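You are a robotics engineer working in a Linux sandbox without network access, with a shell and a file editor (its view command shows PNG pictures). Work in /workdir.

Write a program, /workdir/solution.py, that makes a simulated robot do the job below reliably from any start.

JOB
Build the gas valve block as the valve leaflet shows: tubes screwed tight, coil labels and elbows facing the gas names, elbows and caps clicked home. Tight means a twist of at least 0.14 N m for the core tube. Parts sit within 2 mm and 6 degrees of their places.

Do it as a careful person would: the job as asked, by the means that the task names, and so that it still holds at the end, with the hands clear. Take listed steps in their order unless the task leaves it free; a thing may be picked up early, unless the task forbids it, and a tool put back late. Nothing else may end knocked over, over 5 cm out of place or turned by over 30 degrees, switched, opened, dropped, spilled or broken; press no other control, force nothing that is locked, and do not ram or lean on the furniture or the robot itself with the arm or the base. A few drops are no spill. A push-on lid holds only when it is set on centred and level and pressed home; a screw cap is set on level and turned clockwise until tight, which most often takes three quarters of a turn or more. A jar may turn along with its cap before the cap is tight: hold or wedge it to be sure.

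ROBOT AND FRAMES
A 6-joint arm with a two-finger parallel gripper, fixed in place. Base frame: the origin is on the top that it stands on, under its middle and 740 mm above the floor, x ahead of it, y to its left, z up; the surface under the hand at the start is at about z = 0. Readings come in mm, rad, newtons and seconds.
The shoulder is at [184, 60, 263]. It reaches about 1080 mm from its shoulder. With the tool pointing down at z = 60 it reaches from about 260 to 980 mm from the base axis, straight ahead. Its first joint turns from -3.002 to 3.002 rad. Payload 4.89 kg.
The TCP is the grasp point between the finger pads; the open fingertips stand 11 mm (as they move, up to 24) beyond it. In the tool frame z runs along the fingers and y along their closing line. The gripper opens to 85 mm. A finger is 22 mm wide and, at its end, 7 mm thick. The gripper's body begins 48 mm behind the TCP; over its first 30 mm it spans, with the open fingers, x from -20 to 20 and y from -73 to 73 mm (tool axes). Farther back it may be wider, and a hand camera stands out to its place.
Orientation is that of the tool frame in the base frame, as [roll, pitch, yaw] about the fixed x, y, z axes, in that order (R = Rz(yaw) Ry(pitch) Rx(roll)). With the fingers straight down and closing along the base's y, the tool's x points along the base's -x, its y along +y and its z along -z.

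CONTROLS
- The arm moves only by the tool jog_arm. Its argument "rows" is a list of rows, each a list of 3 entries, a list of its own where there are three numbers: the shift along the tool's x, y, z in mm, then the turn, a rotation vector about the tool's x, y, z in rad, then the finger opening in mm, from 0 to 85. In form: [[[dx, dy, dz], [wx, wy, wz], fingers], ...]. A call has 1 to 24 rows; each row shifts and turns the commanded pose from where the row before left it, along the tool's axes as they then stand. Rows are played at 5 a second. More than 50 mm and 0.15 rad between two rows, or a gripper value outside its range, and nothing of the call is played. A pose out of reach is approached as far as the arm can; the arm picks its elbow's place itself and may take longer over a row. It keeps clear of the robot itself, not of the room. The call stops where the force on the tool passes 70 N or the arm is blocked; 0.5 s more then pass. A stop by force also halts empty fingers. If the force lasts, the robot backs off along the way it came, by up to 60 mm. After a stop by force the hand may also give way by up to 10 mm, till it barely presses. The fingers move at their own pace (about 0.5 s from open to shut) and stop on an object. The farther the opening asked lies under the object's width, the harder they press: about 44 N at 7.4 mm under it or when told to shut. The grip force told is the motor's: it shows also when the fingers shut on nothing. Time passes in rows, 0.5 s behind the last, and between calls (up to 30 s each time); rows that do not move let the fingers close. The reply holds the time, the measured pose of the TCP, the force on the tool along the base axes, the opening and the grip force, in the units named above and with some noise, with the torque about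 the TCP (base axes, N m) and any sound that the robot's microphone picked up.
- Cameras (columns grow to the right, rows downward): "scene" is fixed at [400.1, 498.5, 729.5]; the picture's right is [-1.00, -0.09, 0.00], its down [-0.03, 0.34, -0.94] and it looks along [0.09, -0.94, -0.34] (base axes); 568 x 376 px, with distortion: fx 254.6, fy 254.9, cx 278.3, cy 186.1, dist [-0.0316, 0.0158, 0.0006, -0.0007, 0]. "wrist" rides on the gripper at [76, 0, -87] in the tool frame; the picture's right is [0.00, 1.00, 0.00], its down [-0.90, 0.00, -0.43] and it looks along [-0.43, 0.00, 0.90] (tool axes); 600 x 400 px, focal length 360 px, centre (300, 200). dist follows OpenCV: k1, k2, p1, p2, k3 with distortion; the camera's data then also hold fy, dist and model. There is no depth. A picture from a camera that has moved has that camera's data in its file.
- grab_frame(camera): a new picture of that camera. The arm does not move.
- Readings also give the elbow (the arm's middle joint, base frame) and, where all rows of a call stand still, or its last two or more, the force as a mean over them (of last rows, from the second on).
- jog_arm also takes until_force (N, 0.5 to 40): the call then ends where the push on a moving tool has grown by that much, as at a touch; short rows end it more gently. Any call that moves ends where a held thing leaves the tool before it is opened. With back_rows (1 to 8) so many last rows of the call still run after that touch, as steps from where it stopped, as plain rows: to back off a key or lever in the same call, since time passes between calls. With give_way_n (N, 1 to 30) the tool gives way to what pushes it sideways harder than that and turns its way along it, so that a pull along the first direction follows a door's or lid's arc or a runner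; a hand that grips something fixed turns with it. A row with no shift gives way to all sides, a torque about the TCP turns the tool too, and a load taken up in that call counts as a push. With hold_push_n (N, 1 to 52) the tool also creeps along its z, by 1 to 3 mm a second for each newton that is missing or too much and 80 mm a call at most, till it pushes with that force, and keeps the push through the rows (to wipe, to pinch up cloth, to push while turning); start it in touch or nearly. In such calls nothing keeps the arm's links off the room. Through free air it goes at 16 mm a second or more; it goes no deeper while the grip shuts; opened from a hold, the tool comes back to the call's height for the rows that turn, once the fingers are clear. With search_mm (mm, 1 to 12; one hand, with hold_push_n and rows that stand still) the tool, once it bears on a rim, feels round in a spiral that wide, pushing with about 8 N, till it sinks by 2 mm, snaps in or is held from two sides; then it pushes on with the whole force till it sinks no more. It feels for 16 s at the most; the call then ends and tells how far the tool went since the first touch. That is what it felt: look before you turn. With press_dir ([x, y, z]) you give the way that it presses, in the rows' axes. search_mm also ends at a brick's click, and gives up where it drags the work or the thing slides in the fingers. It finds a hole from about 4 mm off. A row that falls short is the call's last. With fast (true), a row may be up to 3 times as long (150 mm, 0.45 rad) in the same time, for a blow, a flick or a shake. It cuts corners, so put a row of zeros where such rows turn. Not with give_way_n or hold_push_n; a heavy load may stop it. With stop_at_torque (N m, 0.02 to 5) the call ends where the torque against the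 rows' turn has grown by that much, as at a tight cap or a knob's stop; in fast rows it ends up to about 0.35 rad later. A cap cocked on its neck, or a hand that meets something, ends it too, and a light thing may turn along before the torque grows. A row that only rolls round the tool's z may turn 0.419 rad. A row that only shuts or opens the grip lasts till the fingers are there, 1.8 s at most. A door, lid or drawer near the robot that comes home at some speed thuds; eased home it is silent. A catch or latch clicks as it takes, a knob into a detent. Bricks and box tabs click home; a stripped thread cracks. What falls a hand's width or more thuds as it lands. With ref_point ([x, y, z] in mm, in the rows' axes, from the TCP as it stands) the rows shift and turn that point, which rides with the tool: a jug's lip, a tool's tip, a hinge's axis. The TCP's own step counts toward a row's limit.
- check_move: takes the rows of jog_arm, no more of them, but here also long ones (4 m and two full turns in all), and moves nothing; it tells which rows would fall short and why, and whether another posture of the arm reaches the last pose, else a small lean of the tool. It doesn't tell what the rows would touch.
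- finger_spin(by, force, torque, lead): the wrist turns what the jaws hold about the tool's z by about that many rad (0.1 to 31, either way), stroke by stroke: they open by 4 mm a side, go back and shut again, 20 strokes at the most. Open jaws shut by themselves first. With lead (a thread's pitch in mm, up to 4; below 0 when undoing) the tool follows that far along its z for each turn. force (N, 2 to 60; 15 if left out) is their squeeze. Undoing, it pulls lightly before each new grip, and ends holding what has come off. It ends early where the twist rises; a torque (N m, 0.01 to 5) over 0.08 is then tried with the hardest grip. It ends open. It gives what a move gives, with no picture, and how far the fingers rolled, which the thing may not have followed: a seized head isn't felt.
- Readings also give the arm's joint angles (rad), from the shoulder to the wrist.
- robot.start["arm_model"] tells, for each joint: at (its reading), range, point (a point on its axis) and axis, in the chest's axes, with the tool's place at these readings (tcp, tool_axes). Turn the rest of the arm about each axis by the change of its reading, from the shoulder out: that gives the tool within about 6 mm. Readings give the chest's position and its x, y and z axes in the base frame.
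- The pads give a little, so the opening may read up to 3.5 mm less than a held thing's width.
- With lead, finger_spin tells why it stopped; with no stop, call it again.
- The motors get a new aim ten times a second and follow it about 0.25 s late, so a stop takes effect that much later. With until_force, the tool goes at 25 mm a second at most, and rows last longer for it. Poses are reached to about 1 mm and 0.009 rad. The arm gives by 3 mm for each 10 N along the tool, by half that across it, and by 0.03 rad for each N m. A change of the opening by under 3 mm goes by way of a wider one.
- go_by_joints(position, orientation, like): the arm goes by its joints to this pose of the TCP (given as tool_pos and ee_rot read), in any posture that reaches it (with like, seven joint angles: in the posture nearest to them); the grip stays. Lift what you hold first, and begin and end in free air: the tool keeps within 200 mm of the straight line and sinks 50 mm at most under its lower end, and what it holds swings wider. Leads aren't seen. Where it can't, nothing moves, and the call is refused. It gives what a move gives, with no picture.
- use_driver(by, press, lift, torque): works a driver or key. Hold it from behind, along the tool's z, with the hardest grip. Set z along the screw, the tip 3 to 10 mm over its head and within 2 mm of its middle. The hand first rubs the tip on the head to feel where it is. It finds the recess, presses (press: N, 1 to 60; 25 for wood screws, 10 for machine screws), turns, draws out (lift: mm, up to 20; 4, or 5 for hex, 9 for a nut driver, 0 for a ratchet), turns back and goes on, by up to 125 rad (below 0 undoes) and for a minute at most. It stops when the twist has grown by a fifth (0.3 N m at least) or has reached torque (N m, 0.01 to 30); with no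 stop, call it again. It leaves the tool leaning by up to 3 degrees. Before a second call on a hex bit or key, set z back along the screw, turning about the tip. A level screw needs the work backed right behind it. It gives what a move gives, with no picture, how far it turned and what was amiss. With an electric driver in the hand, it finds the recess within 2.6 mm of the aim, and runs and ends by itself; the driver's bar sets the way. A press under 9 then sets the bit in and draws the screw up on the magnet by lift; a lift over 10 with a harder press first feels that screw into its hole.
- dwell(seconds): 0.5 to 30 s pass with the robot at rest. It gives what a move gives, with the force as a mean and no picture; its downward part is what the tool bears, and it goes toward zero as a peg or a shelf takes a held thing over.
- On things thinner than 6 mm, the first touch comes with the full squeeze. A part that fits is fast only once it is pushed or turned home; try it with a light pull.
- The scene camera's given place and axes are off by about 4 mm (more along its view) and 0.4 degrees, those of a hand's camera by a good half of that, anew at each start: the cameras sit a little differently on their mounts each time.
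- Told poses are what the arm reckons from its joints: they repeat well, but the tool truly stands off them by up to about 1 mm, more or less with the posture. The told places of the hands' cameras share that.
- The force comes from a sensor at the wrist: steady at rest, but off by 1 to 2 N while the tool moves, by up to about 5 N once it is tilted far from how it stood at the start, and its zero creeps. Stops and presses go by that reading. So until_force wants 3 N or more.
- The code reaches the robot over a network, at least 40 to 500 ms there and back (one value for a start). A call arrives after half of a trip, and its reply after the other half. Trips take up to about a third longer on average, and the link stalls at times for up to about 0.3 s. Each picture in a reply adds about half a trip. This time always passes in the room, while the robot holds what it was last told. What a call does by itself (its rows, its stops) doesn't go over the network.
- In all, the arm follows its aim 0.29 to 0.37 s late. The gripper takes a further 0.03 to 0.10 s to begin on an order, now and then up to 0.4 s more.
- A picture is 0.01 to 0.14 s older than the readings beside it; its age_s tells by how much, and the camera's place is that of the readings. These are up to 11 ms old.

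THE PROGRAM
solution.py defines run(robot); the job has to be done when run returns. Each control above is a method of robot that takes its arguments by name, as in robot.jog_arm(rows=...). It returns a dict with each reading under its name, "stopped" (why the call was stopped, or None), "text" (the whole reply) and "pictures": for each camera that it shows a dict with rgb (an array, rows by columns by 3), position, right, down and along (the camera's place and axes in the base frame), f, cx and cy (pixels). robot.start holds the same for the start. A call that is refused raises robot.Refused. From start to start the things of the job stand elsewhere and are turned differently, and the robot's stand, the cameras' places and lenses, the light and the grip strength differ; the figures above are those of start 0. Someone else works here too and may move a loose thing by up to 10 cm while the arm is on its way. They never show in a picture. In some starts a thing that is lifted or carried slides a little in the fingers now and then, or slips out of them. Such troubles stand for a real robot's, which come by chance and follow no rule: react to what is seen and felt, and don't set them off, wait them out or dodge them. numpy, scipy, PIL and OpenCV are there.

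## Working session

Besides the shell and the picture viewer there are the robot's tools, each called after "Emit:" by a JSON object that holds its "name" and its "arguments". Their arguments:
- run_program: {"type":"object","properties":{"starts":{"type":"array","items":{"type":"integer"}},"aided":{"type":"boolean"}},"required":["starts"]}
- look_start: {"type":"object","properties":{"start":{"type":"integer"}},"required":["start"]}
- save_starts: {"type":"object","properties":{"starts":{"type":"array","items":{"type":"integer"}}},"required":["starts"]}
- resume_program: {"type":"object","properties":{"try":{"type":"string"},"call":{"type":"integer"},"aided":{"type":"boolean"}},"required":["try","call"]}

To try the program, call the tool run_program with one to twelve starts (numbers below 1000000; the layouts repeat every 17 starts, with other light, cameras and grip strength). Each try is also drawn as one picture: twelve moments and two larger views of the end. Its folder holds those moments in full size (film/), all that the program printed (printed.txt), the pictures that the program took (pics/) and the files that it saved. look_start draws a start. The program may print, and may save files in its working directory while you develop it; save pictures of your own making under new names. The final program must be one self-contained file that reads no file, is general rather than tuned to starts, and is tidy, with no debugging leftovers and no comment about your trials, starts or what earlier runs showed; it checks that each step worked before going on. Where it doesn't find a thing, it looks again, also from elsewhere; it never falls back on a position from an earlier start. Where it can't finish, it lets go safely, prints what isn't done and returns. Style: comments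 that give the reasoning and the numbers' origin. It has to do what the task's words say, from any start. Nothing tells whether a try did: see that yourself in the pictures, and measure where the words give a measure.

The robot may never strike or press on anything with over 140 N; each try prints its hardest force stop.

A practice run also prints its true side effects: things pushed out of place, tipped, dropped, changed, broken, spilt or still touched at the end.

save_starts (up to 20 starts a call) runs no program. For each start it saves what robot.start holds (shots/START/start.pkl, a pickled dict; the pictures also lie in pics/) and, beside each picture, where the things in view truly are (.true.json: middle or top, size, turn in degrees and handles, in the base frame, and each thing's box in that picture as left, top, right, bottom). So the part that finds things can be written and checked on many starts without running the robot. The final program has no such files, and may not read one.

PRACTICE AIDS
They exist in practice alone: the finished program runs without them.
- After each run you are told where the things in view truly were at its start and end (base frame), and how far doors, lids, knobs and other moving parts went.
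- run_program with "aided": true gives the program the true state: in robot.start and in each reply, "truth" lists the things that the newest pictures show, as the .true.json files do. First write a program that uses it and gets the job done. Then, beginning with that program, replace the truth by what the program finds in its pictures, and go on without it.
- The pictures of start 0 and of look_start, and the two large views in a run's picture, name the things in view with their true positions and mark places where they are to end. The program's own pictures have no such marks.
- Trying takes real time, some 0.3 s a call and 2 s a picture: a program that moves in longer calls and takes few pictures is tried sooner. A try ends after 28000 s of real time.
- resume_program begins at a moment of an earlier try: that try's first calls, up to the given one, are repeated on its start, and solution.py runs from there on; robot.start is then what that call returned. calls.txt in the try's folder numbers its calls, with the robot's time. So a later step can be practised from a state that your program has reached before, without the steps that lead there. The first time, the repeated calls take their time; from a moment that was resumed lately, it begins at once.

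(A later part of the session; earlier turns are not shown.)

```bash
cd /workdir && ls -la . src dev && cat src/s1_geom.py src/s2_shapes.py
```

```text
.:
total 56
drwxr-xr-x  9 agent agent  4096 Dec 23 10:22 .
drwxr-xr-x 22 root  root   4096 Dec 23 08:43 ..
drwxr-xr-x  2 agent agent  4096 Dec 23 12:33 dev
drwxr-xr-x  2 agent agent  4096 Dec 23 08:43 pics
drwxr-xr-x 30 agent agent  4096 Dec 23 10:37 runs
drwxr-xr-x 39 agent agent  4096 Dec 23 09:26 shots
-rw-r--r--  1 agent agent 18700 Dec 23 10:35 solution.py
drwxr-xr-x  2 agent agent  4096 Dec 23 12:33 src
drwxr-xr-x  3 agent agent  4096 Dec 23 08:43 start0
drwxr-xr-x  2 agent agent  4096 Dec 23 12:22 v

dev:
total 204
drwxr-xr-x 2 agent agent  4096 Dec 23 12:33 .
drwxr-xr-x 9 agent agent  4096 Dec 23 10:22 ..
-rw-r--r-- 1 agent agent 60897 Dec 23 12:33 _all.py
-rw-r--r-- 1 agent agent  4721 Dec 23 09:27 base.py
-rw-r--r-- 1 agent agent   394 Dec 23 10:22 build.py
-rw-r--r-- 1 agent agent  1736 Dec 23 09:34 exp.py
-rw-r--r-- 1 agent agent   723 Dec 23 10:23 fake.py
-rw-r--r-- 1 agent agent  2117 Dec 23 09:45 fb.py
-rw-r--r-- 1 agent agent  4317 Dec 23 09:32 fit0.py
-rw-r--r-- 1 agent agent  1104 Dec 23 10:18 g1.py
-rw-r--r-- 1 agent agent   176 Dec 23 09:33 h7.npy
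-rw-r--r-- 1 agent agent   581 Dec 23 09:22 k.py
-rw-r--r-- 1 agent agent  1542 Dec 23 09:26 lay.py
-rw-r--r-- 1 agent agent  1744 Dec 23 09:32 m1.py
-rw-r--r-- 1 agent agent  2195 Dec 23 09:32 m2.py
-rw-r--r-- 1 agent agent  1818 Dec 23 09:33 m3.py
-rw-r--r-- 1 agent agent  1839 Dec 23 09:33 m4.py
-rw-r--r-- 1 agent agent   721 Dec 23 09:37 m5.py
-rw-r--r-- 1 agent agent   832 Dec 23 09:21 mont.py
-rw-r--r-- 1 agent agent   878 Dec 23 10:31 self_exp.py
-rw-r--r-- 1 agent agent  1377 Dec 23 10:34 selfan.py
-rw-r--r-- 1 agent agent   502 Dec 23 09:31 show.py
-rw-r--r-- 1 agent agent  6140 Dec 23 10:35 survey_exp.py
-rw-r--r-- 1 agent agent   313 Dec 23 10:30 sv.py
-rw-r--r-- 1 agent agent  1384 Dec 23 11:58 t1.py
-rw-r--r-- 1 agent agent  1757 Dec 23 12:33 t10.py
-rw-r--r-- 1 agent agent  1758 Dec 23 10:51 t2.py
-rw-r--r-- 1 agent agent   768 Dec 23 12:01 t3.py
-rw-r--r-- 1 agent agent  1902 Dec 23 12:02 t4.py
-rw-r--r-- 1 agent agent   724 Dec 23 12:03 t5.py
-rw-r--r-- 1 agent agent  1737 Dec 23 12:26 t6.py
-rw-r--r-- 1 agent agent  1116 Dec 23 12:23 t7.py
-rw-r--r-- 1 agent agent   736 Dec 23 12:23 t8.py
-rw-r--r-- 1 agent agent  1253 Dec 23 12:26 t9.py

src:
total 80
drwxr-xr-x 2 agent agent  4096 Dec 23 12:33 .
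drwxr-xr-x 9 agent agent  4096 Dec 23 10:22 ..
-rw-r--r-- 1 agent agent  4975 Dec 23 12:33 s1_geom.py
-rw-r--r-- 1 agent agent  9095 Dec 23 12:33 s2_shapes.py
-rw-r--r-- 1 agent agent  5056 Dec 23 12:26 s3_things.py
-rw-r--r-- 1 agent agent 15688 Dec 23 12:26 s4_vision.py
-rw-r--r-- 1 agent agent 11383 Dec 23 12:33 s5_world.py
-rw-r--r-- 1 agent agent 14690 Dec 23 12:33 s6_plan.py
import itertools
from collections import namedtuple
from functools import lru_cache

import cv2
import numpy as np
from scipy import ndimage
from scipy.spatial.transform import Rotation

# ---------------------------------------------------------------------------------------------
# Poses (4 x 4 matrices, mm) and the arm's kinematics
# ---------------------------------------------------------------------------------------------

UP = np.array([0., 0., 1.])


def pose(turn=np.eye(3), at=(0, 0, 0)):
    T = np.eye(4)
    T[:3, :3], T[:3, 3] = turn, at
    return T


def shift(x=0., y=0., z=0.):
    return pose(at=(x, y, z))


def spin(axis, degrees):
    """A turn about the x (0), y (1) or z (2) axis."""
    T = np.eye(4)
    i, j = (axis + 1) % 3, (axis + 2) % 3
    T[i, i] = T[j, j] = np.cos(np.radians(degrees))
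    T[j, i] = np.sin(np.radians(degrees))
    T[i, j] = -T[j, i]
    return T


def inverse(T):
    return pose(T[:3, :3].T, -T[:3, :3].T @ T[:3, 3])


def apply(T, points):
    return np.asarray(points, float) @ T[:3, :3].T + T[:3, 3]


def unit(v):
    return v / (np.linalg.norm(v, axis=-1, keepdims=True) + 1e-12)


def cross(a, b):
    """For single vectors, where numpy's own is slow."""
    return np.array([a[1] * b[2] - a[2] * b[1], a[2] * b[0] - a[0] * b[2], a[0] * b[1] - a[1] * b[0]])


def turn_between(A, B):
    """The rotation vector that takes pose A's axes to pose B's, in A's axes."""
    return Rotation.from_matrix(A[:3, :3].T @ B[:3, :3]).as_rotvec()


def nudged(T, step):
    """T shifted by step[:3] and turned by step[3:], both in its own axes."""
    return T @ pose(Rotation.from_rotvec(step[3:]).as_matrix(), step[:3])


def apart(A, B):
    return np.linalg.norm(A[:3, 3] - B[:3, 3])


def tilt(axis):
    """The angle in degrees between a unit vector and the vertical."""
    return np.degrees(np.arccos(np.clip(axis[2], -1, 1)))


# Link lengths and joint ranges as robot.start["arm_model"] gives them; the ranges are cut by 0.1 rad,
# and the elbow's by more, since a stretched arm follows a straight line badly.
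SHOULDER = np.array([60., 0., 263.])
UPPER_ARM, FOREARM, SIDEWAYS, WRIST, HAND = 425., 392., 134., 100., 242.
JOINTS_LOW = np.array([-2.87, -1.56, 0.25, -1.05, 0.35, -2.95])
JOINTS_HIGH = np.array([2.87, 1.85, 2.76, 4.66, 2.79, 2.95])


def arm_axes(q1):
    """The level directions along and across the arm's plane."""
    return np.array([np.cos(q1), np.sin(q1), 0.]), np.array([-np.sin(q1), np.cos(q1), 0.])


def joints_for(tool):
    """The six joint angles for a tool pose, elbow up as at the start; None if out of reach."""
    ahead = tool[:3, 2]
    wrist = tool[:3, 3] - HAND * ahead - SHOULDER
    radius = np.hypot(wrist[0], wrist[1])
    if radius < SIDEWAYS + 25:
        return None
    q1 = np.arctan2(wrist[1], wrist[0]) - np.arcsin(SIDEWAYS / radius)
    along, across = arm_axes(q1)
    link = unit(cross(ahead, across))
    x, z = (wrist - WRIST * link) @ along, wrist[2] - WRIST * link[2]
    bend = (x * x + z * z - UPPER_ARM ** 2 - FOREARM ** 2) / (2 * UPPER_ARM * FOREARM)
    if abs(bend) > 1:
        return None
    q3 = np.arccos(bend)
    q2 = np.arctan2(x, z) - np.arctan2(FOREARM * np.sin(q3), UPPER_ARM + FOREARM * bend)
    q4 = q2 + q3 + np.arctan2(link[2], link @ along)
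    q5 = np.arccos(np.clip(ahead @ across, -1, 1))
    q = np.array([q1, q2, q3, q4, q5, np.arctan2(tool[:3, 1] @ link, -tool[:3, 0] @ link)])
    return q if (q > JOINTS_LOW).all() and (q < JOINTS_HIGH).all() else None


def arm_at(q):
    """The tool pose for joint angles q, and the links as (one end, other end, radius)."""
    along, across = arm_axes(q[0])
    elbow = SHOULDER + UPPER_ARM * (np.sin(q[1]) * along + np.cos(q[1]) * UP)
    knuckle = elbow + FOREARM * (np.sin(q[1] + q[2]) * along + np.cos(q[1] + q[2]) * UP)
    link = np.cos(q[3] - q[1] - q[2]) * along + np.sin(q[3] - q[1] - q[2]) * UP
    ahead = np.cos(q[4]) * across + np.sin(q[4]) * cross(across, link)
    wrist = knuckle + SIDEWAYS * across + WRIST * link
    x = -link * np.cos(q[5]) - cross(ahead, link) * np.sin(q[5])
    tool = pose(np.c_[x, cross(ahead, x), ahead], wrist + HAND * ahead)
    links = [(SHOULDER + 138 * across, elbow + 138 * across, 72), (elbow + 138 * across, elbow, 72),
             (elbow, knuckle, 55), (knuckle - 20 * across, knuckle + SIDEWAYS * across, 52),
             (wrist - 130 * link, wrist, 52), (wrist - 30 * ahead, wrist + 90 * ahead, 48)]
    return tool, links


# The hand camera's pose on the tool, from the robot's description (x right, y down, z ahead).
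CAMERA = pose(np.array([[0, 1, 0], [-.9026, 0, -.4305], [-.4305, 0, .9026]]).T, (76, 0, -87))


def view_pose(target, distance, azimuth, slant, roll=0):
    """The tool pose that has the camera look at target from an azimuth, slant degrees off the vertical."""
    camera = pose(at=target) @ spin(2, azimuth - 90) @ spin(0, -slant) @ shift(z=distance) @ spin(0, 180)
    return camera @ spin(2, roll) @ inverse(CAMERA)
# ---------------------------------------------------------------------------------------------
# Solids. A shape is a tuple of them; it serves both to find a thing in pictures and to keep clear of it.
# ---------------------------------------------------------------------------------------------

class Box:
    WAYS = np.repeat(np.eye(3), 4, 0)
    CORNERS = np.array([np.roll([0., a, b], k) for k in range(3) for a in (-1, 1) for b in (-1, 1)])

    def __init__(self, low, high, colour='', bevel=0.):
        self.low, self.high = np.array(low, float), np.array(high, float)
        self.middle, self.half = (self.low + self.high) / 2, (self.high - self.low) / 2
        self.colour, self.bevel = colour, bevel

    def distance(self, points):
        out = np.abs(points - self.middle) - (self.half - self.bevel)
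        return np.linalg.norm(np.maximum(out, 0), axis=-1) + np.minimum(out.max(-1), 0) - self.bevel

    def surface(self, step):
        grid = np.stack(np.meshgrid(*[np.linspace(-1, 1, 2 + int(2 * h / step)) for h in self.half]), -1)
        grid = grid.reshape(-1, 3)
        return self.middle + self.half * grid[np.abs(grid).max(1) == 1]

    def edges(self, eye, step):
        """Points on the edges and the edges' directions."""
        cores = self.middle + self.CORNERS * (self.half - self.bevel)
        # A rounded edge shows its outline where one face is seen, and its crest where both are.
        out = unit(np.cross(self.WAYS, eye - cores))
        out *= np.sign((out * self.CORNERS).sum(1, keepdims=True))
        out = np.where((out * self.CORNERS).min(1, keepdims=True) < 0, unit(self.CORNERS), out)
        halves = self.WAYS @ self.half - 1.5 * self.bevel
        counts = (2 * halves / step + .3).astype(int)
        edge = np.repeat(np.arange(12), counts)
        along = ((np.arange(len(edge)) - (np.cumsum(counts) - counts)[edge] + .5) / counts[edge] * 2 - 1) * halves[edge]
        return (cores + self.bevel * out)[edge] + along[:, None] * self.WAYS[edge], self.WAYS[edge]


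class Round:
    """A cylinder along the x (0), y (1) or z (2) axis, with chamfered ends."""

    def __init__(self, radius, start, end, colour='', chamfers=(0, 0), at=(0, 0, 0), axis=2):
        self.radius, self.start, self.end, self.colour, self.chamfers = radius, start, end, colour, chamfers
        self.at = np.array(at, float)
        self.a, self.u, self.v = np.roll(np.eye(3), -axis, 0)
        self.low = self.at + start * self.a - radius * (self.u + self.v)
        self.high = self.at + end * self.a + radius * (self.u + self.v)
        self.rings = {(radius, start + chamfers[0]), (radius, end - chamfers[1]),
                      (radius - chamfers[0], start), (radius - chamfers[1], end)}

    def distance(self, points):
        local = points - self.at
        z, out = local @ self.a, np.hypot(local @ self.u, local @ self.v) - self.radius
        beyond = np.maximum(self.start - z, z - self.end)
        plain = np.hypot(np.maximum(out, 0), np.maximum(beyond, 0)) + np.minimum(np.maximum(out, beyond), 0)
        slope = out + np.maximum(self.start + self.chamfers[0] - z, z - self.end + self.chamfers[1])
        return np.maximum(plain, slope * np.sqrt(.5))

    def ring(self, radius, z, step):
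        angles = np.linspace(0, 2 * np.pi, max(8, int(2 * np.pi * radius / step)), endpoint=False)[:, None]
        cos, sin = np.cos(angles), np.sin(angles)
        return self.at + z * self.a + radius * (cos * self.u + sin * self.v), cos * self.v - sin * self.u

    def surface(self, step):
        heights = np.linspace(self.start, self.end, 2 + int((self.end - self.start) / step))
        rings = [(self.radius, z) for z in heights]
        rings += itertools.product(np.arange(self.radius - step, 0, -step), (self.start, self.end))
        return np.vstack([self.ring(radius, z, step)[0] for radius, z in rings])

    def edges(self, eye, step):
        """Points on the rims and on the outline as seen from eye, and the edges' directions."""
        points, ways = map(list, zip(*[self.ring(radius, z, step) for radius, z in sorted(self.rings)]))
        x, y = (eye - self.at) @ self.u, (eye - self.at) @ self.v
        start, length = self.start + self.chamfers[0], self.end - self.start - sum(self.chamfers)
        if np.hypot(x, y) > self.radius and length > 1:
            count = max(1, int(length / step))
            line = self.at + np.outer(start + length * (np.arange(count) + .5) / count, self.a)
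            for angle in np.arctan2(y, x) + np.array([-1, 1]) * np.arccos(self.radius / np.hypot(x, y)):
                points.append(line + self.radius * (np.cos(angle) * self.u + np.sin(angle) * self.v))
                ways.append(np.tile(self.a, (count, 1)))
        return np.vstack(points), np.vstack(ways)


class Tent:
    """A leaflet card that leans back from its foot at y = 0; all behind its face counts as solid."""
    LEAN = 27.

    def __init__(self, left, right):
        self.low, self.high = np.array([left, 0., 0.]), np.array([right, 200., 267.])
        self.box = Box(self.low, self.high)

    def distance(self, points):
        return np.maximum(self.box.distance(points), points @ -spin(0, -self.LEAN)[:3, 1])


class Ground:
    """A grid over the bench in the block's frame. Its covered cells make a solid: unknown things that
    count as 90 mm tall, and as tall as the leaflet along the back of the bench."""
    CELL = 2.
    X, Y = np.meshgrid(np.arange(-700, 760, CELL), np.arange(-420, 400, CELL))
    low, high = np.array([-700., -420., 0.]), np.array([760., 400., 270.])

    def __init__(self, covered):
        self.maps = [(self.CELL * (ndimage.distance_transform_edt(~cells) - 1), height)
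                     for cells, height in ((covered, 90), (covered & (self.Y > 150), 270)) if cells.any()]

    @classmethod
    def points(cls, frame, height=0.):
        return apply(frame, np.dstack([cls.X, cls.Y, np.full(cls.X.shape, height)]))

    def distance(self, points):
        cells = np.rint((points[..., :2] - self.low[:2]) / self.CELL).astype(int)
        i, j = cells[..., 1].clip(0, self.X.shape[0] - 1), cells[..., 0].clip(0, self.X.shape[1] - 1)
        return np.min([np.maximum(flat[i, j], points[..., 2] - height) for flat, height in self.maps]
                      + [np.full(i.shape, 999.)], 0)


def distance_to(shape, points):
    return np.min([solid.distance(points) for solid in shape], 0)


@lru_cache(None)
def surface_of(shape, step=4.):
    points = np.vstack([solid.surface(step) for solid in shape])
    return points[distance_to(shape, points) > -.5]


def fingertip(opening):
    """How far the fingertips stand beyond the TCP: they swing on 57.5 mm links, from 11 mm when open."""
    return np.sqrt(57.5 ** 2 - (opening / 2 - 5.7) ** 2) - 33


PAD_HALF = 11.  # half a finger's width
HAND_BODY = (Box((-20, -73, -105), (20, 73, -48)), Round(40, -150, -78), Box((-56, -20, -128), (-30, 20, -88)),
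             Box((54, -22, -112), (98, 22, -65)), Box((30, -10, -135), (80, 10, -95)))


@lru_cache(None)
def finger_shape(opening):
    """Pad, finger back and links of both fingers, as measured in pictures of the gripper."""
    y, tip = opening / 2, fingertip(opening)
    boxes = (((-PAD_HALF, y, tip - 38), (PAD_HALF, y + 7.5, tip)), ((-9, y, tip - 40), (9, y + 15, tip - 10)),
             ((-20, y, tip - 60), (20, y + 31, tip - 36)), ((-20, y, -50), (20, (y + 104) / 2, tip - 52)))
    return tuple(Box((a[0], min(s * a[1], s * b[1]), a[2]), (b[0], max(s * a[1], s * b[1]), b[2]))
                 for a, b in boxes for s in (-1, 1))


@lru_cache(None)
def hand_balls(opening):
    """The hand's surface as points, each with a margin that grows with the doubt about that part's size."""
    fingers = finger_shape(opening)
    groups = [(surface_of(fingers[:4], 4.), 0.), (surface_of(fingers[4:], 8.), 1.), (surface_of(HAND_BODY, 10.), 4.)]
    return np.vstack([p for p, _ in groups]), np.concatenate([np.full(len(p), margin) for p, margin in groups])


class Body:
    """A shape at a pose."""

    def __init__(self, shape, at):
        self.shape, self.pose = shape, at
        low, high = np.min([s.low for s in shape], 0), np.max([s.high for s in shape], 0)
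        self.hull = Box(low, high)

    def local(self, points):
        return (points - self.pose[:3, 3]) @ self.pose[:3, :3]

    def distance(self, points):
        return distance_to(self.shape, self.local(points))

    def holds(self, points):
        """Which of the points lie inside."""
        local = self.local(points)
        inside = (np.abs(local - self.hull.middle) < self.hull.half).all(-1)
        if inside.any():
            inside[inside] = distance_to(self.shape, local[inside]) < -.12
        return inside

    def gap(self, points, radii, enough):
        """The least distance to balls of these radii, or enough if it is more."""
        local = self.local(points)
        near = (np.abs(local - self.hull.middle) - self.hull.half).max(1) - radii < enough
        return min(enough, (distance_to(self.shape, local[near]) - radii[near]).min()) if near.any() else enough
```

```bash
cd /workdir && cat src/s3_things.py
```

```text
# ---------------------------------------------------------------------------------------------
# The things of the job. Sizes are those of the parts, measured in hand-camera pictures.
# The block's frame: origin on the bench under the middle of its top, x from the green to the blue
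# station, y away from the gas names. Each part's frame stands as it does when it is fitted.
# ---------------------------------------------------------------------------------------------

STATIONS = {'green': -66., 'red': 0., 'blue': 66.}
BLOCK_TOP, PORT_Y, BORE_Y = 43., -22., 20.
BLOCK = (Box((-102, -42, 0), (102, 42, BLOCK_TOP)), Box((-120, -56, 0), (120, 60, 8)),
         *(Round(5.5, 8, 13, at=(x, y, 0)) for x in (-111, 111) for y in (-26, 30)))
BLOCK_MARKS = (Box((-102, -42, BLOCK_TOP - .01), (102, 42, BLOCK_TOP)),
               *(Round(radius, BLOCK_TOP, BLOCK_TOP, at=(x, y, 0))
                 for x in STATIONS.values() for radius, y in ((12.9, PORT_Y), (10.15, BORE_Y))))
PLUNGER_RACK = (Box((-80, -90, 0), (80, 90, 19)),)
COIL_RACK = (Box((-90, -75, 0), (90, 75, 5)),
             *(Round(radius, 5, top, at=(x, -44, 0)) for x in (-62, 0, 62) for radius, top in ((8, 11.5), (3.7, 16))))
LEAFLET = (Tent(-211, 211),)
LEAFLET_FACE = (Box((-210, 0, 0), (210, .1, 297)),)


class Kind:
    """A sort of part: its shape, the colour that gives it away, the ways it can lie on a level top, and
    the turns after which it looks much the same."""

    def __init__(self, name, shape, colour, rests, twins, is_round=False):
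        self.name, self.shape, self.colour, self.twins, self.is_round = name, shape, colour, twins, is_round
        self.skin = surface_of(shape, 1.2)
        self.colours = np.array([solid.colour for solid in shape])[
            np.argmin([solid.distance(self.skin) - .001 * k for k, solid in enumerate(shape)], 0)]
        self.middle = self.skin[self.colours == colour].mean(0)
        self.rests = [self.laid(turn) for turn in rests]

    def laid(self, turn):
        """The pose with these axes that stands on z = 0 with its middle over the origin."""
        x, y, _ = turn[:3, :3] @ self.middle
        return pose(turn[:3, :3], (-x, -y, -(self.skin @ turn[2, :3]).min()))


def elbow_kind(colour):
    """The origin is where the hose's axis (along -y) meets the stem's (along -z)."""
    shape = (Round(3.9, -23, -9, 'steel'), Round(7, -22, -7, colour, axis=1), Round(7.5, -24.5, -22, 'dark', axis=1),
             Box((-8, -8, -10), (8, 8, 8), colour, 1.5))
    rests = [spin(1, 90), spin(1, -90), spin(0, 37), spin(0, -90), spin(0, 90), spin(0, 180)]
    return Kind(colour + ' elbow', shape, colour, rests, [spin(1, angle) for angle in (90, 180, 270)])


PLUNGER = Kind('plunger', (Round(5.95, 1.7, 40, 'steel', (0, 1.3)), Round(5.7, 0, 1.7, 'dark')), 'steel',
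               [pose(), spin(0, 90), spin(0, 180)], [shift(z=40) @ spin(0, 180)], True)
TUBE = Kind('core tube', (Round(9.3, 0, 6.8, 'yellow'), Round(14.05, 6.8, 18.6, 'yellow'),
                          Round(8.5, 18.6, 51.7, 'steel', (0, 1.3)), Round(4.5, 51.7, 60, 'steel', (0, 1)),
                          Round(6.3, 0, 0, 'hole')), 'yellow', [pose(), spin(0, 99.5)], [], True)
CAP = Kind('cap', (Round(11.1, 0, 12.5, 'yellow', (0, 1.3)), Round(5, 0, 0, 'hole')), 'yellow',
           [pose(), spin(0, 90), spin(0, 180)], [shift(z=12.5) @ spin(0, 180)], True)
COIL = Kind('coil', (Box((-16, -18, 0), (16, 18, 34), 'dark', 1.5), Box((-10.5, 17, 5), (10.5, 21, 29), 'dark'),
                     *(Box((x - .6, 21, 14.5), (x + .6, 29, 20.5), 'yellow') for x in (-6.9, 0, 6.9)),
                     Box((-12, -18.05, 8.5), (12, -18, 25.5), 'light'), Round(9.5, 0, 0, 'hole'), Round(9.5, 34, 34, 'hole')),
            'dark', [pose(), spin(1, 180), spin(1, 90), spin(1, -90), spin(0, 90), spin(0, -53), spin(0, -127)],
            [shift(z=17) @ pose(turn) @ shift(z=-17) for turn in Rotation.create_group('O').as_matrix()])
OVERTURNED = shift(z=17) @ spin(1, 180) @ shift(z=-17)  # a coil is the same this way up, but for its print
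ELBOWS = {colour: elbow_kind(colour) for colour in STATIONS}
STOCK = {COIL: 3, **{kind: 1 for kind in ELBOWS.values()}, TUBE: 3, CAP: 3, PLUNGER: 3}


class Part(Body):
    """A part at a pose, with the score and the shares of its edges and colour that the pictures bore out."""

    def __init__(self, kind, at, score=0., edges=0., colour=0.):
        super().__init__(kind.shape, at)
        self.kind, self.score, self.edges, self.colour = kind, score, edges, colour

    @property
    def plausible(self):
        return self.edges > .52 and self.colour > .1

    @property
    def middle(self):
        return apply(self.pose, self.hull.middle)

    def overlaps(self, other):
        return other.distance(apply(self.pose, surface_of(self.shape))).min() < -2.5


# The robot's own foot in the base frame: a raised plate, the camera mast and the first joint's housing.
STAND = Body((Box((-120, -215, 65), (152, 130, 97)), Round(36, 0, 1200, at=(-82, -166, 0)),
              Round(80, 0, 330, at=(60, 0, 0))), pose())
```

```bash
cd /workdir && cat src/s4_vision.py
```

```text
# ---------------------------------------------------------------------------------------------
# Pictures, and fitting shapes to them
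# ---------------------------------------------------------------------------------------------

def ramp(x, low, high):
    return np.clip((x - low) / (high - low), 0, 1)


def blur(image, sigma):
    return cv2.GaussianBlur(image, (0, 0), sigma)


def sample(image, pixels):
    """The image's values at an array of pixels (two leading axes); zero outside."""
    if not pixels.size:
        return np.zeros(pixels.shape[:2] + image.shape[2:])
    return cv2.remap(image, pixels.astype(np.float32), None, cv2.INTER_LINEAR)


class Picture:
    def __init__(self, frame):
        self.told = self.pose = pose(np.c_[frame['right'], frame['down'], frame['along']], frame['position'])
        self.focal = np.array([frame['f'], frame.get('fy', frame['f'])])
        self.centre = np.array([frame['cx'], frame['cy']]) - .5
        self.distortion = frame.get('dist')
        # Brightness, red over green and blue over green, as logarithms: shadows change only the first.
        logs = np.log(blur(frame['rgb'].astype(np.float32), .7) + 10)
        self.tones = np.dstack([logs.mean(2), logs[..., 0] - logs[..., 1], logs[..., 2] - logs[..., 1]])
        self.size = np.array(logs.shape[1::-1])

    @property
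    def eye(self):
        return self.pose[:3, 3]

    def project(self, points):
        local = (points - self.eye) @ self.pose[:3, :3]
        flat = local[..., :2] / np.maximum(local[..., 2:], 1e-2)
        if self.distortion is not None:
            r2 = np.minimum((flat * flat).sum(-1, keepdims=True), 4)
            flat = flat * (1 + self.distortion[0] * r2 + self.distortion[1] * r2 * r2)
        return np.clip(flat * self.focal + self.centre, -9e3, 9e3)

    def silhouette(self, solids, at, grow):
        """A mask of where these solids show, grown by some mm."""
        mask = np.zeros(self.size[::-1], np.uint8)
        for solid in solids:
            points = surface_of((solid,), 20.)
            points = apply(at, points + grow * np.sign(points - points.mean(0)))
            points = points[(points - self.eye) @ self.pose[:3, 2] > 8]
            if len(points) > 2:
                cv2.fillConvexPoly(mask, cv2.convexHull(np.rint(self.project(points)).astype(np.int32)), 1)
        return mask > 0

    def woody(self):
        """Pixels in the range of colours that the bench has under any of the lights."""
        return (abs(self.tones[..., 1] - .2) < .16) & (abs(self.tones[..., 2] + .36) < .17)


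class Look(Picture):
    """A hand-camera picture with its colour and edge maps. Colours are taken relative to the bench's wood."""

    def __init__(self, frame, tool, opening, wood=None, correction=np.zeros(6)):
        super().__init__(frame)
        self.tool, self.pose = tool, nudged(self.told, correction)
        self.clear = ~self.silhouette(finger_shape(round(opening)), tool, 0.) & ~self.silhouette(STAND.shape, pose(), 2.)
        self.clear[[0, -1]] = self.clear[:, [0, -1]] = False
        woody = self.woody() & self.clear
        own = np.median(self.tones[woody if woody.mean() > .03 else self.clear], 0)
        self.wood = own if wood is None else np.r_[own[0], wood[1:]]
        level, a, b = np.moveaxis(self.tones - self.wood.astype(np.float32), 2, 0)
        # Relative to wood, (a, b) is about (-.16, .27) for anything grey, (0, -.6) for the caps, (0, -.35) for
        # brass, and (.6, .15), (-.8, -.2), (-.5, .75) for the red, green and blue elbows.
        red, green, blue = ramp(a - .3 * np.abs(b), .12, .3), ramp(np.minimum(-a - .6 * b, -a), .15, .4), ramp(b, .38, .55)
        plain = (1 - red) * (1 - green) * (1 - blue)
        grey = ramp(b, .06, .18) * plain
        dark = ramp(-level, .25, .55) * ramp(b, -.05, .1) * plain
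        maps = {'red': red, 'green': green, 'blue': blue, 'yellow': ramp(-b, .08, .25) * plain, 'dark': dark,
                'steel': grey * ramp(level, -.9, -.5), 'light': ramp(level, -.8, -.4) * plain,
                'hole': ramp(-level, .2, .7), 'wood': 1 - ramp(np.hypot(a, b), .09, .17)}
        self.maps = {colour: shown * self.clear for colour, shown in maps.items()}
        # Edges as doubled angles, so that the channels add up whatever their sign.
        channels = self.tones * np.float32([1, 2, 1.2])
        dx, dy = (cv2.Sobel(channels, cv2.CV_32F, i, 1 - i, scale=1 / 8) for i in (1, 0))
        self.edges = np.dstack([(dx * dx - dy * dy).sum(2), 2 * (dx * dy).sum(2)])
        sharp = self.edges * (self.clear / ((dx * dx + dy * dy).sum(2) + np.float32(FAINT_EDGE ** 2)))[..., None]
        # A coarse search steps by 2 mm, so it gets the edges' directions blurred by half of that.
        soft = blur(sharp, self.focal[0] / max(self.eye[2], 100))
        self.directions = [edges.reshape(-1, 2) for edges in (sharp, soft * self.clear[..., None])]

    def normals(self, points, ways):
        """The pixels of points on edges, and the edges' normals there."""
        pixels = self.project(points)
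        along = unit(self.project(points + .1 * ways) - pixels)
        return pixels, along[:, ::-1] * [-1, 1]

    def index(self, pixels):
        pixels = np.clip(np.rint(pixels), 0, self.size - 1).astype(int)
        return pixels[..., 1] * self.size[0] + pixels[..., 0]

    def match(self, points, ways, reach):
        """For points on edges: how far (px) the picture's edge lies across each, with what weight, and
        how that distance changes as the point moves."""
        pixels, normals = self.normals(points, ways)
        steps = np.linspace(-2.5, 2.5, 21) * reach
        edges = sample(self.edges, pixels[:, None] + normals[:, None] * steps[:, None])
        strength = np.maximum((edges * doubled(normals)[:, None]).sum(2), 0)
        peak = strength.max(1) + 1e-12
        votes = (strength / peak[:, None]) ** 1.5 * np.exp(-.5 * (steps / reach) ** 2)
        offsets = votes @ steps / (votes.sum(1) + 1e-9)
        weights = peak / (peak + FAINT_EDGE ** 2) * self.clear.ravel()[self.index(pixels)] / (1 + (offsets / reach) ** 2)
        local = (points - self.eye) @ self.pose[:3, :3]
        slopes = np.c_[normals, -(normals * local[:, :2]).sum(1) / local[:, 2]] * self.focal[0] / local[:, 2:]
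        return offsets, weights, slopes @ self.pose[:3, :3].T


FAINT_EDGE = .015  # change of the logarithms per pixel; grain and wood figure stay under a third of it
EDGE_STEP, PATCH = 1.5, 2.5  # mm between a model's edge points and between its colour points


def doubled(normals):
    x, y = normals.T
    return np.float32([x * x - y * y, 2 * x * y]).T


def unhidden(bodies, points, eye):
    """Which points are seen from eye past these bodies."""
    depths = np.array([.6, 1.2, 2.2, 3.5, 5, 7, 10, 13, 17, 21, 26, 32, 39, 47, 56, 66, 78])
    rays = points[:, None] + unit(eye - points)[:, None] * depths[:, None]
    return ~np.any([body.holds(rays).any(1) for body in bodies] + [np.zeros(len(points), bool)], 0)


@lru_cache(8192)
def edges_from(shape, eye):
    """The edge points of a shape that are seen from eye, about evenly spaced in the picture, and their
    directions; all in the shape's frame."""
    points, ways = map(np.vstack, zip(*[solid.edges(np.array(eye), EDGE_STEP) for solid in shape]))
    lengths = np.linalg.norm(np.cross(ways, unit(eye - points)), axis=1)
    kept = np.diff(np.floor(np.cumsum(lengths)), prepend=0) > 0
    points, ways = points[kept], ways[kept]
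    seen = unhidden([Body(shape, pose())], points, eye)
    return points[seen], ways[seen]


@lru_cache(8192)
def patches_from(kind, eye):
    """Evenly spread points of a part's skin as seen from eye, in its own frame, and their colours."""
    ray = unit(np.array(eye) - kind.middle)
    side = unit(cross(ray, np.eye(3)[np.argmin(np.abs(ray))]))
    flat = kind.skin @ np.c_[side, cross(ray, side)] / PATCH
    cells = np.rint(flat)
    near = np.nonzero(np.linalg.norm(flat - cells, axis=1) < .38)[0]
    near = near[np.argsort(-kind.skin[near] @ ray)]
    front = near[np.unique(cells[near] @ [1, 999], return_index=True)[1]]
    return kind.skin[front], kind.colours[front]


def eye_of(at, look, coarse):
    """The camera's place in a thing's frame, rounded so that the views of it can be used again."""
    eye = apply(inverse(at), look.eye)
    return tuple(unit(np.rint(unit(eye - [0, 0, 15]) * 5)) * 260 + [0, 0, 15] if coarse else np.rint(eye / 4) * 4)


def outline(shape, at, look, others=(), coarse=False):
    """The edge points of a shape that a look shows past the other bodies, and their directions."""
    points, ways = edges_from(shape, eye_of(at, look, coarse))
    seen = unhidden(others, apply(at, points), look.eye) if others else slice(None)
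    return points[seen], ways[seen]


# How much of its colour a point must show to speak for the part, and what the point then counts. Steel
# mirrors the wood, so little is asked of it; holes may show anything that lies behind them.
COLOUR_RULES = {'steel': (.25, .5), 'hole': (.4, .7), 'light': (.5, 1.)}


def rate(kind, at, looks, others=(), shifts=np.zeros((1, 3)), coarse=False):
    """How well a part at this pose, moved by each shift, explains the looks.

    Returns the scores (matched edge and colour points less unmatched ones, per look), and the shares
    of matched edges and of the part's telling colour."""
    sums = np.zeros((5, len(shifts)))
    middle = apply(at, kind.middle)
    for look in looks:
        moves = np.rint(look.project(middle + shifts) - look.project(middle)).astype(int) @ [[1], [look.size[0]]]
        points, ways = outline(kind.shape, at, look, others, coarse)
        pixels, normals = look.normals(apply(at, points), ways @ at[:3, :3].T)
        index = look.index(pixels) + moves
        agree = look.directions[coarse].take(index, 0, mode='clip').reshape(len(shifts), -1) @ doubled(normals).ravel()
        count = look.clear.take(index, mode='clip').sum(1)
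        sums[:3] += agree - .25 * count, agree, count
        patches, colours = patches_from(kind, eye_of(at, look, coarse))
        patches = apply(at, patches)
        seen = unhidden(others, patches, look.eye) if others else True
        index = look.index(look.project(patches))
        for colour in {solid.colour for solid in kind.shape}:
            own = index[(colours == colour) & seen] + moves
            shown, count = (image.take(own, mode='clip').sum(1) for image in (look.maps[colour], look.clear))
            least, worth = COLOUR_RULES.get(colour, (.5, 1.))
            sums[0] += worth * (shown - least * count)
            if colour == kind.colour:
                sums[3:] += shown, count
    return sums[0] / len(looks), sums[1] / (sums[2] + 1), sums[3] / (sums[4] + 1)


LEVEL = np.eye(6)[[0, 1, 5]]  # the motions of a thing that lies on a level top: x, y and yaw
FREE = np.eye(6)


def fit(shape, at, looks, motions=LEVEL, others=(), reaches=(3, 2, 2, 1.4, 1.4, 1, 1, 1), coarse=False):
    """Moves a shape by the given motions (rows of shift and turn, base axes) till its edges lie on the looks'."""
    for k, reach in enumerate(reaches):
        if k % 4 == 0:
            outlines = [outline(shape, at, look, others, coarse) for look in looks]
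        pivot = apply(at, (shape[0].low + shape[0].high) / 2)
        # The damping stands for a doubt of 1 mm and 0.1 rad per step against about a pixel per point.
        normal, push = motions @ np.diag([1, 1, 1, 100, 100, 100.]) @ motions.T, np.zeros(len(motions))
        for look, (points, ways) in zip(looks, outlines):
            points = apply(at, points)
            offsets, weights, slopes = look.match(points, ways @ at[:3, :3].T, reach)
            rows = np.c_[slopes, np.cross(points - pivot, slopes)] @ motions.T
            normal += rows.T @ (rows * weights[:, None])
            push += rows.T @ (weights * offsets)
        step = 1.3 * np.linalg.solve(normal, push) @ motions
        at = pose(Rotation.from_rotvec(step[3:]).as_matrix(), pivot + step[:3]) @ shift(*-pivot) @ at
    return at


def label_reading(at, looks):
    """Above zero if the coil's "24 V" reads upright, below if upside down, zero if no look shows it.

    The space before the V lies 2.5 mm right of the label's middle, and the 4 as far to the left."""
    x, z = np.meshgrid(np.linspace(1.6, 3.4, 4), np.linspace(14, 20, 7))
    reading = 0.
    for look in looks:
        ray = apply(inverse(at), look.eye) - (0, -18, 17)
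        space, four, blank = (look.project(apply(at, np.dstack([side * x, 0 * x - 18, height])))
                              for side, height in ((1, z), (-1, z), (2, 0 * z + 11)))
        if -ray[1] > .3 * np.linalg.norm(ray) and sample(look.maps['light'], blank).mean() > .7:
            reading += (sample(look.tones, space) - sample(look.tones, four))[..., 0].mean()
    return reading


def spot_block(picture, cell=4.):
    """The block's rough pose from a green, a red and a blue disc in a row at its height, and how clear that is."""
    x, y = np.meshgrid(np.arange(-700, 1100, cell), np.arange(-1000, 1000, cell))
    logs = np.dstack([picture.tones[..., 0] * 0, picture.tones[..., 1], picture.tones[..., 2]])
    purity = np.dstack([logs[..., k] - np.delete(logs, k, 2).max(2) for k in range(3)])
    plan = blur(sample(purity, picture.project(np.dstack([x, y, np.full(x.shape, BLOCK_TOP)]))), 4 / cell)

    def seen(k, at, dx, dy):
        move = -apply(at, (dx, dy, 0)) / cell
        return cv2.warpAffine(plan[..., k], np.float32([[1, 0, move[0]], [0, 1, move[1]]]), x.shape[::-1])

    best = (-np.inf, None)
    for yaw in range(0, 360, 4):
        turn = spin(2, yaw)
        score = np.min([seen(k, turn, along, 0) - np.max([seen(k, turn, along + dx, dy).clip(0) for dx, dy in
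                                                          ((33, 0), (-33, 0), (0, 30))], 0)
                        for k, along in enumerate(STATIONS.values())], 0)
        i = np.unravel_index(score.argmax(), score.shape)
        if score[i] > best[0]:
            best = (score[i], shift(x[i], y[i]) @ turn @ shift(y=-PORT_Y))
    return best


def calibrate(block, looks):
    """Fits the block's top and the camera's true seat on the hand to looks from several sides and heights.

    Returns the block's pose, the correction to the camera's told pose, and the share of matched edges."""
    correction = np.zeros(6)
    for reach in (4, 4, 3, 3, 2, 2, 1.5, 1.5) + (1,) * 10:
        # The block stands at z = 0 within half a millimetre; the camera's told seat is good to a few
        # millimetres and 0.004 rad. The weights allow for errors that all points share.
        prior = np.r_[0, 0, 300, 0, [.5] * 3, [3e5] * 3]
        normal, push, matched = np.diag(prior + 1), -prior * np.r_[block[:3, 3], 0, correction], []
        for look in looks:
            points, ways = outline(BLOCK_MARKS, block, look)
            points = apply(block, points)
            offsets, weights, slopes = look.match(points, ways @ block[:3, :3].T, reach)
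            axes = look.pose[:3, :3]
            rows = np.c_[slopes, np.cross(points - block[:3, 3], slopes)[:, 2],
                         -slopes @ axes, -np.cross(points - look.eye, slopes) @ axes]
            normal += rows.T @ (rows * weights[:, None])
            push += rows.T @ (weights * offsets)
            matched += list(weights[look.clear.ravel()[look.index(look.project(points))]])
        step = 1.2 * np.linalg.solve(normal, push)
        block = shift(*step[:3]) @ block @ spin(2, np.degrees(step[3]))
        correction = correction + step[4:]
        for look in looks:
            look.pose = nudged(look.told, correction)
    return block, correction, np.mean(matched)
```

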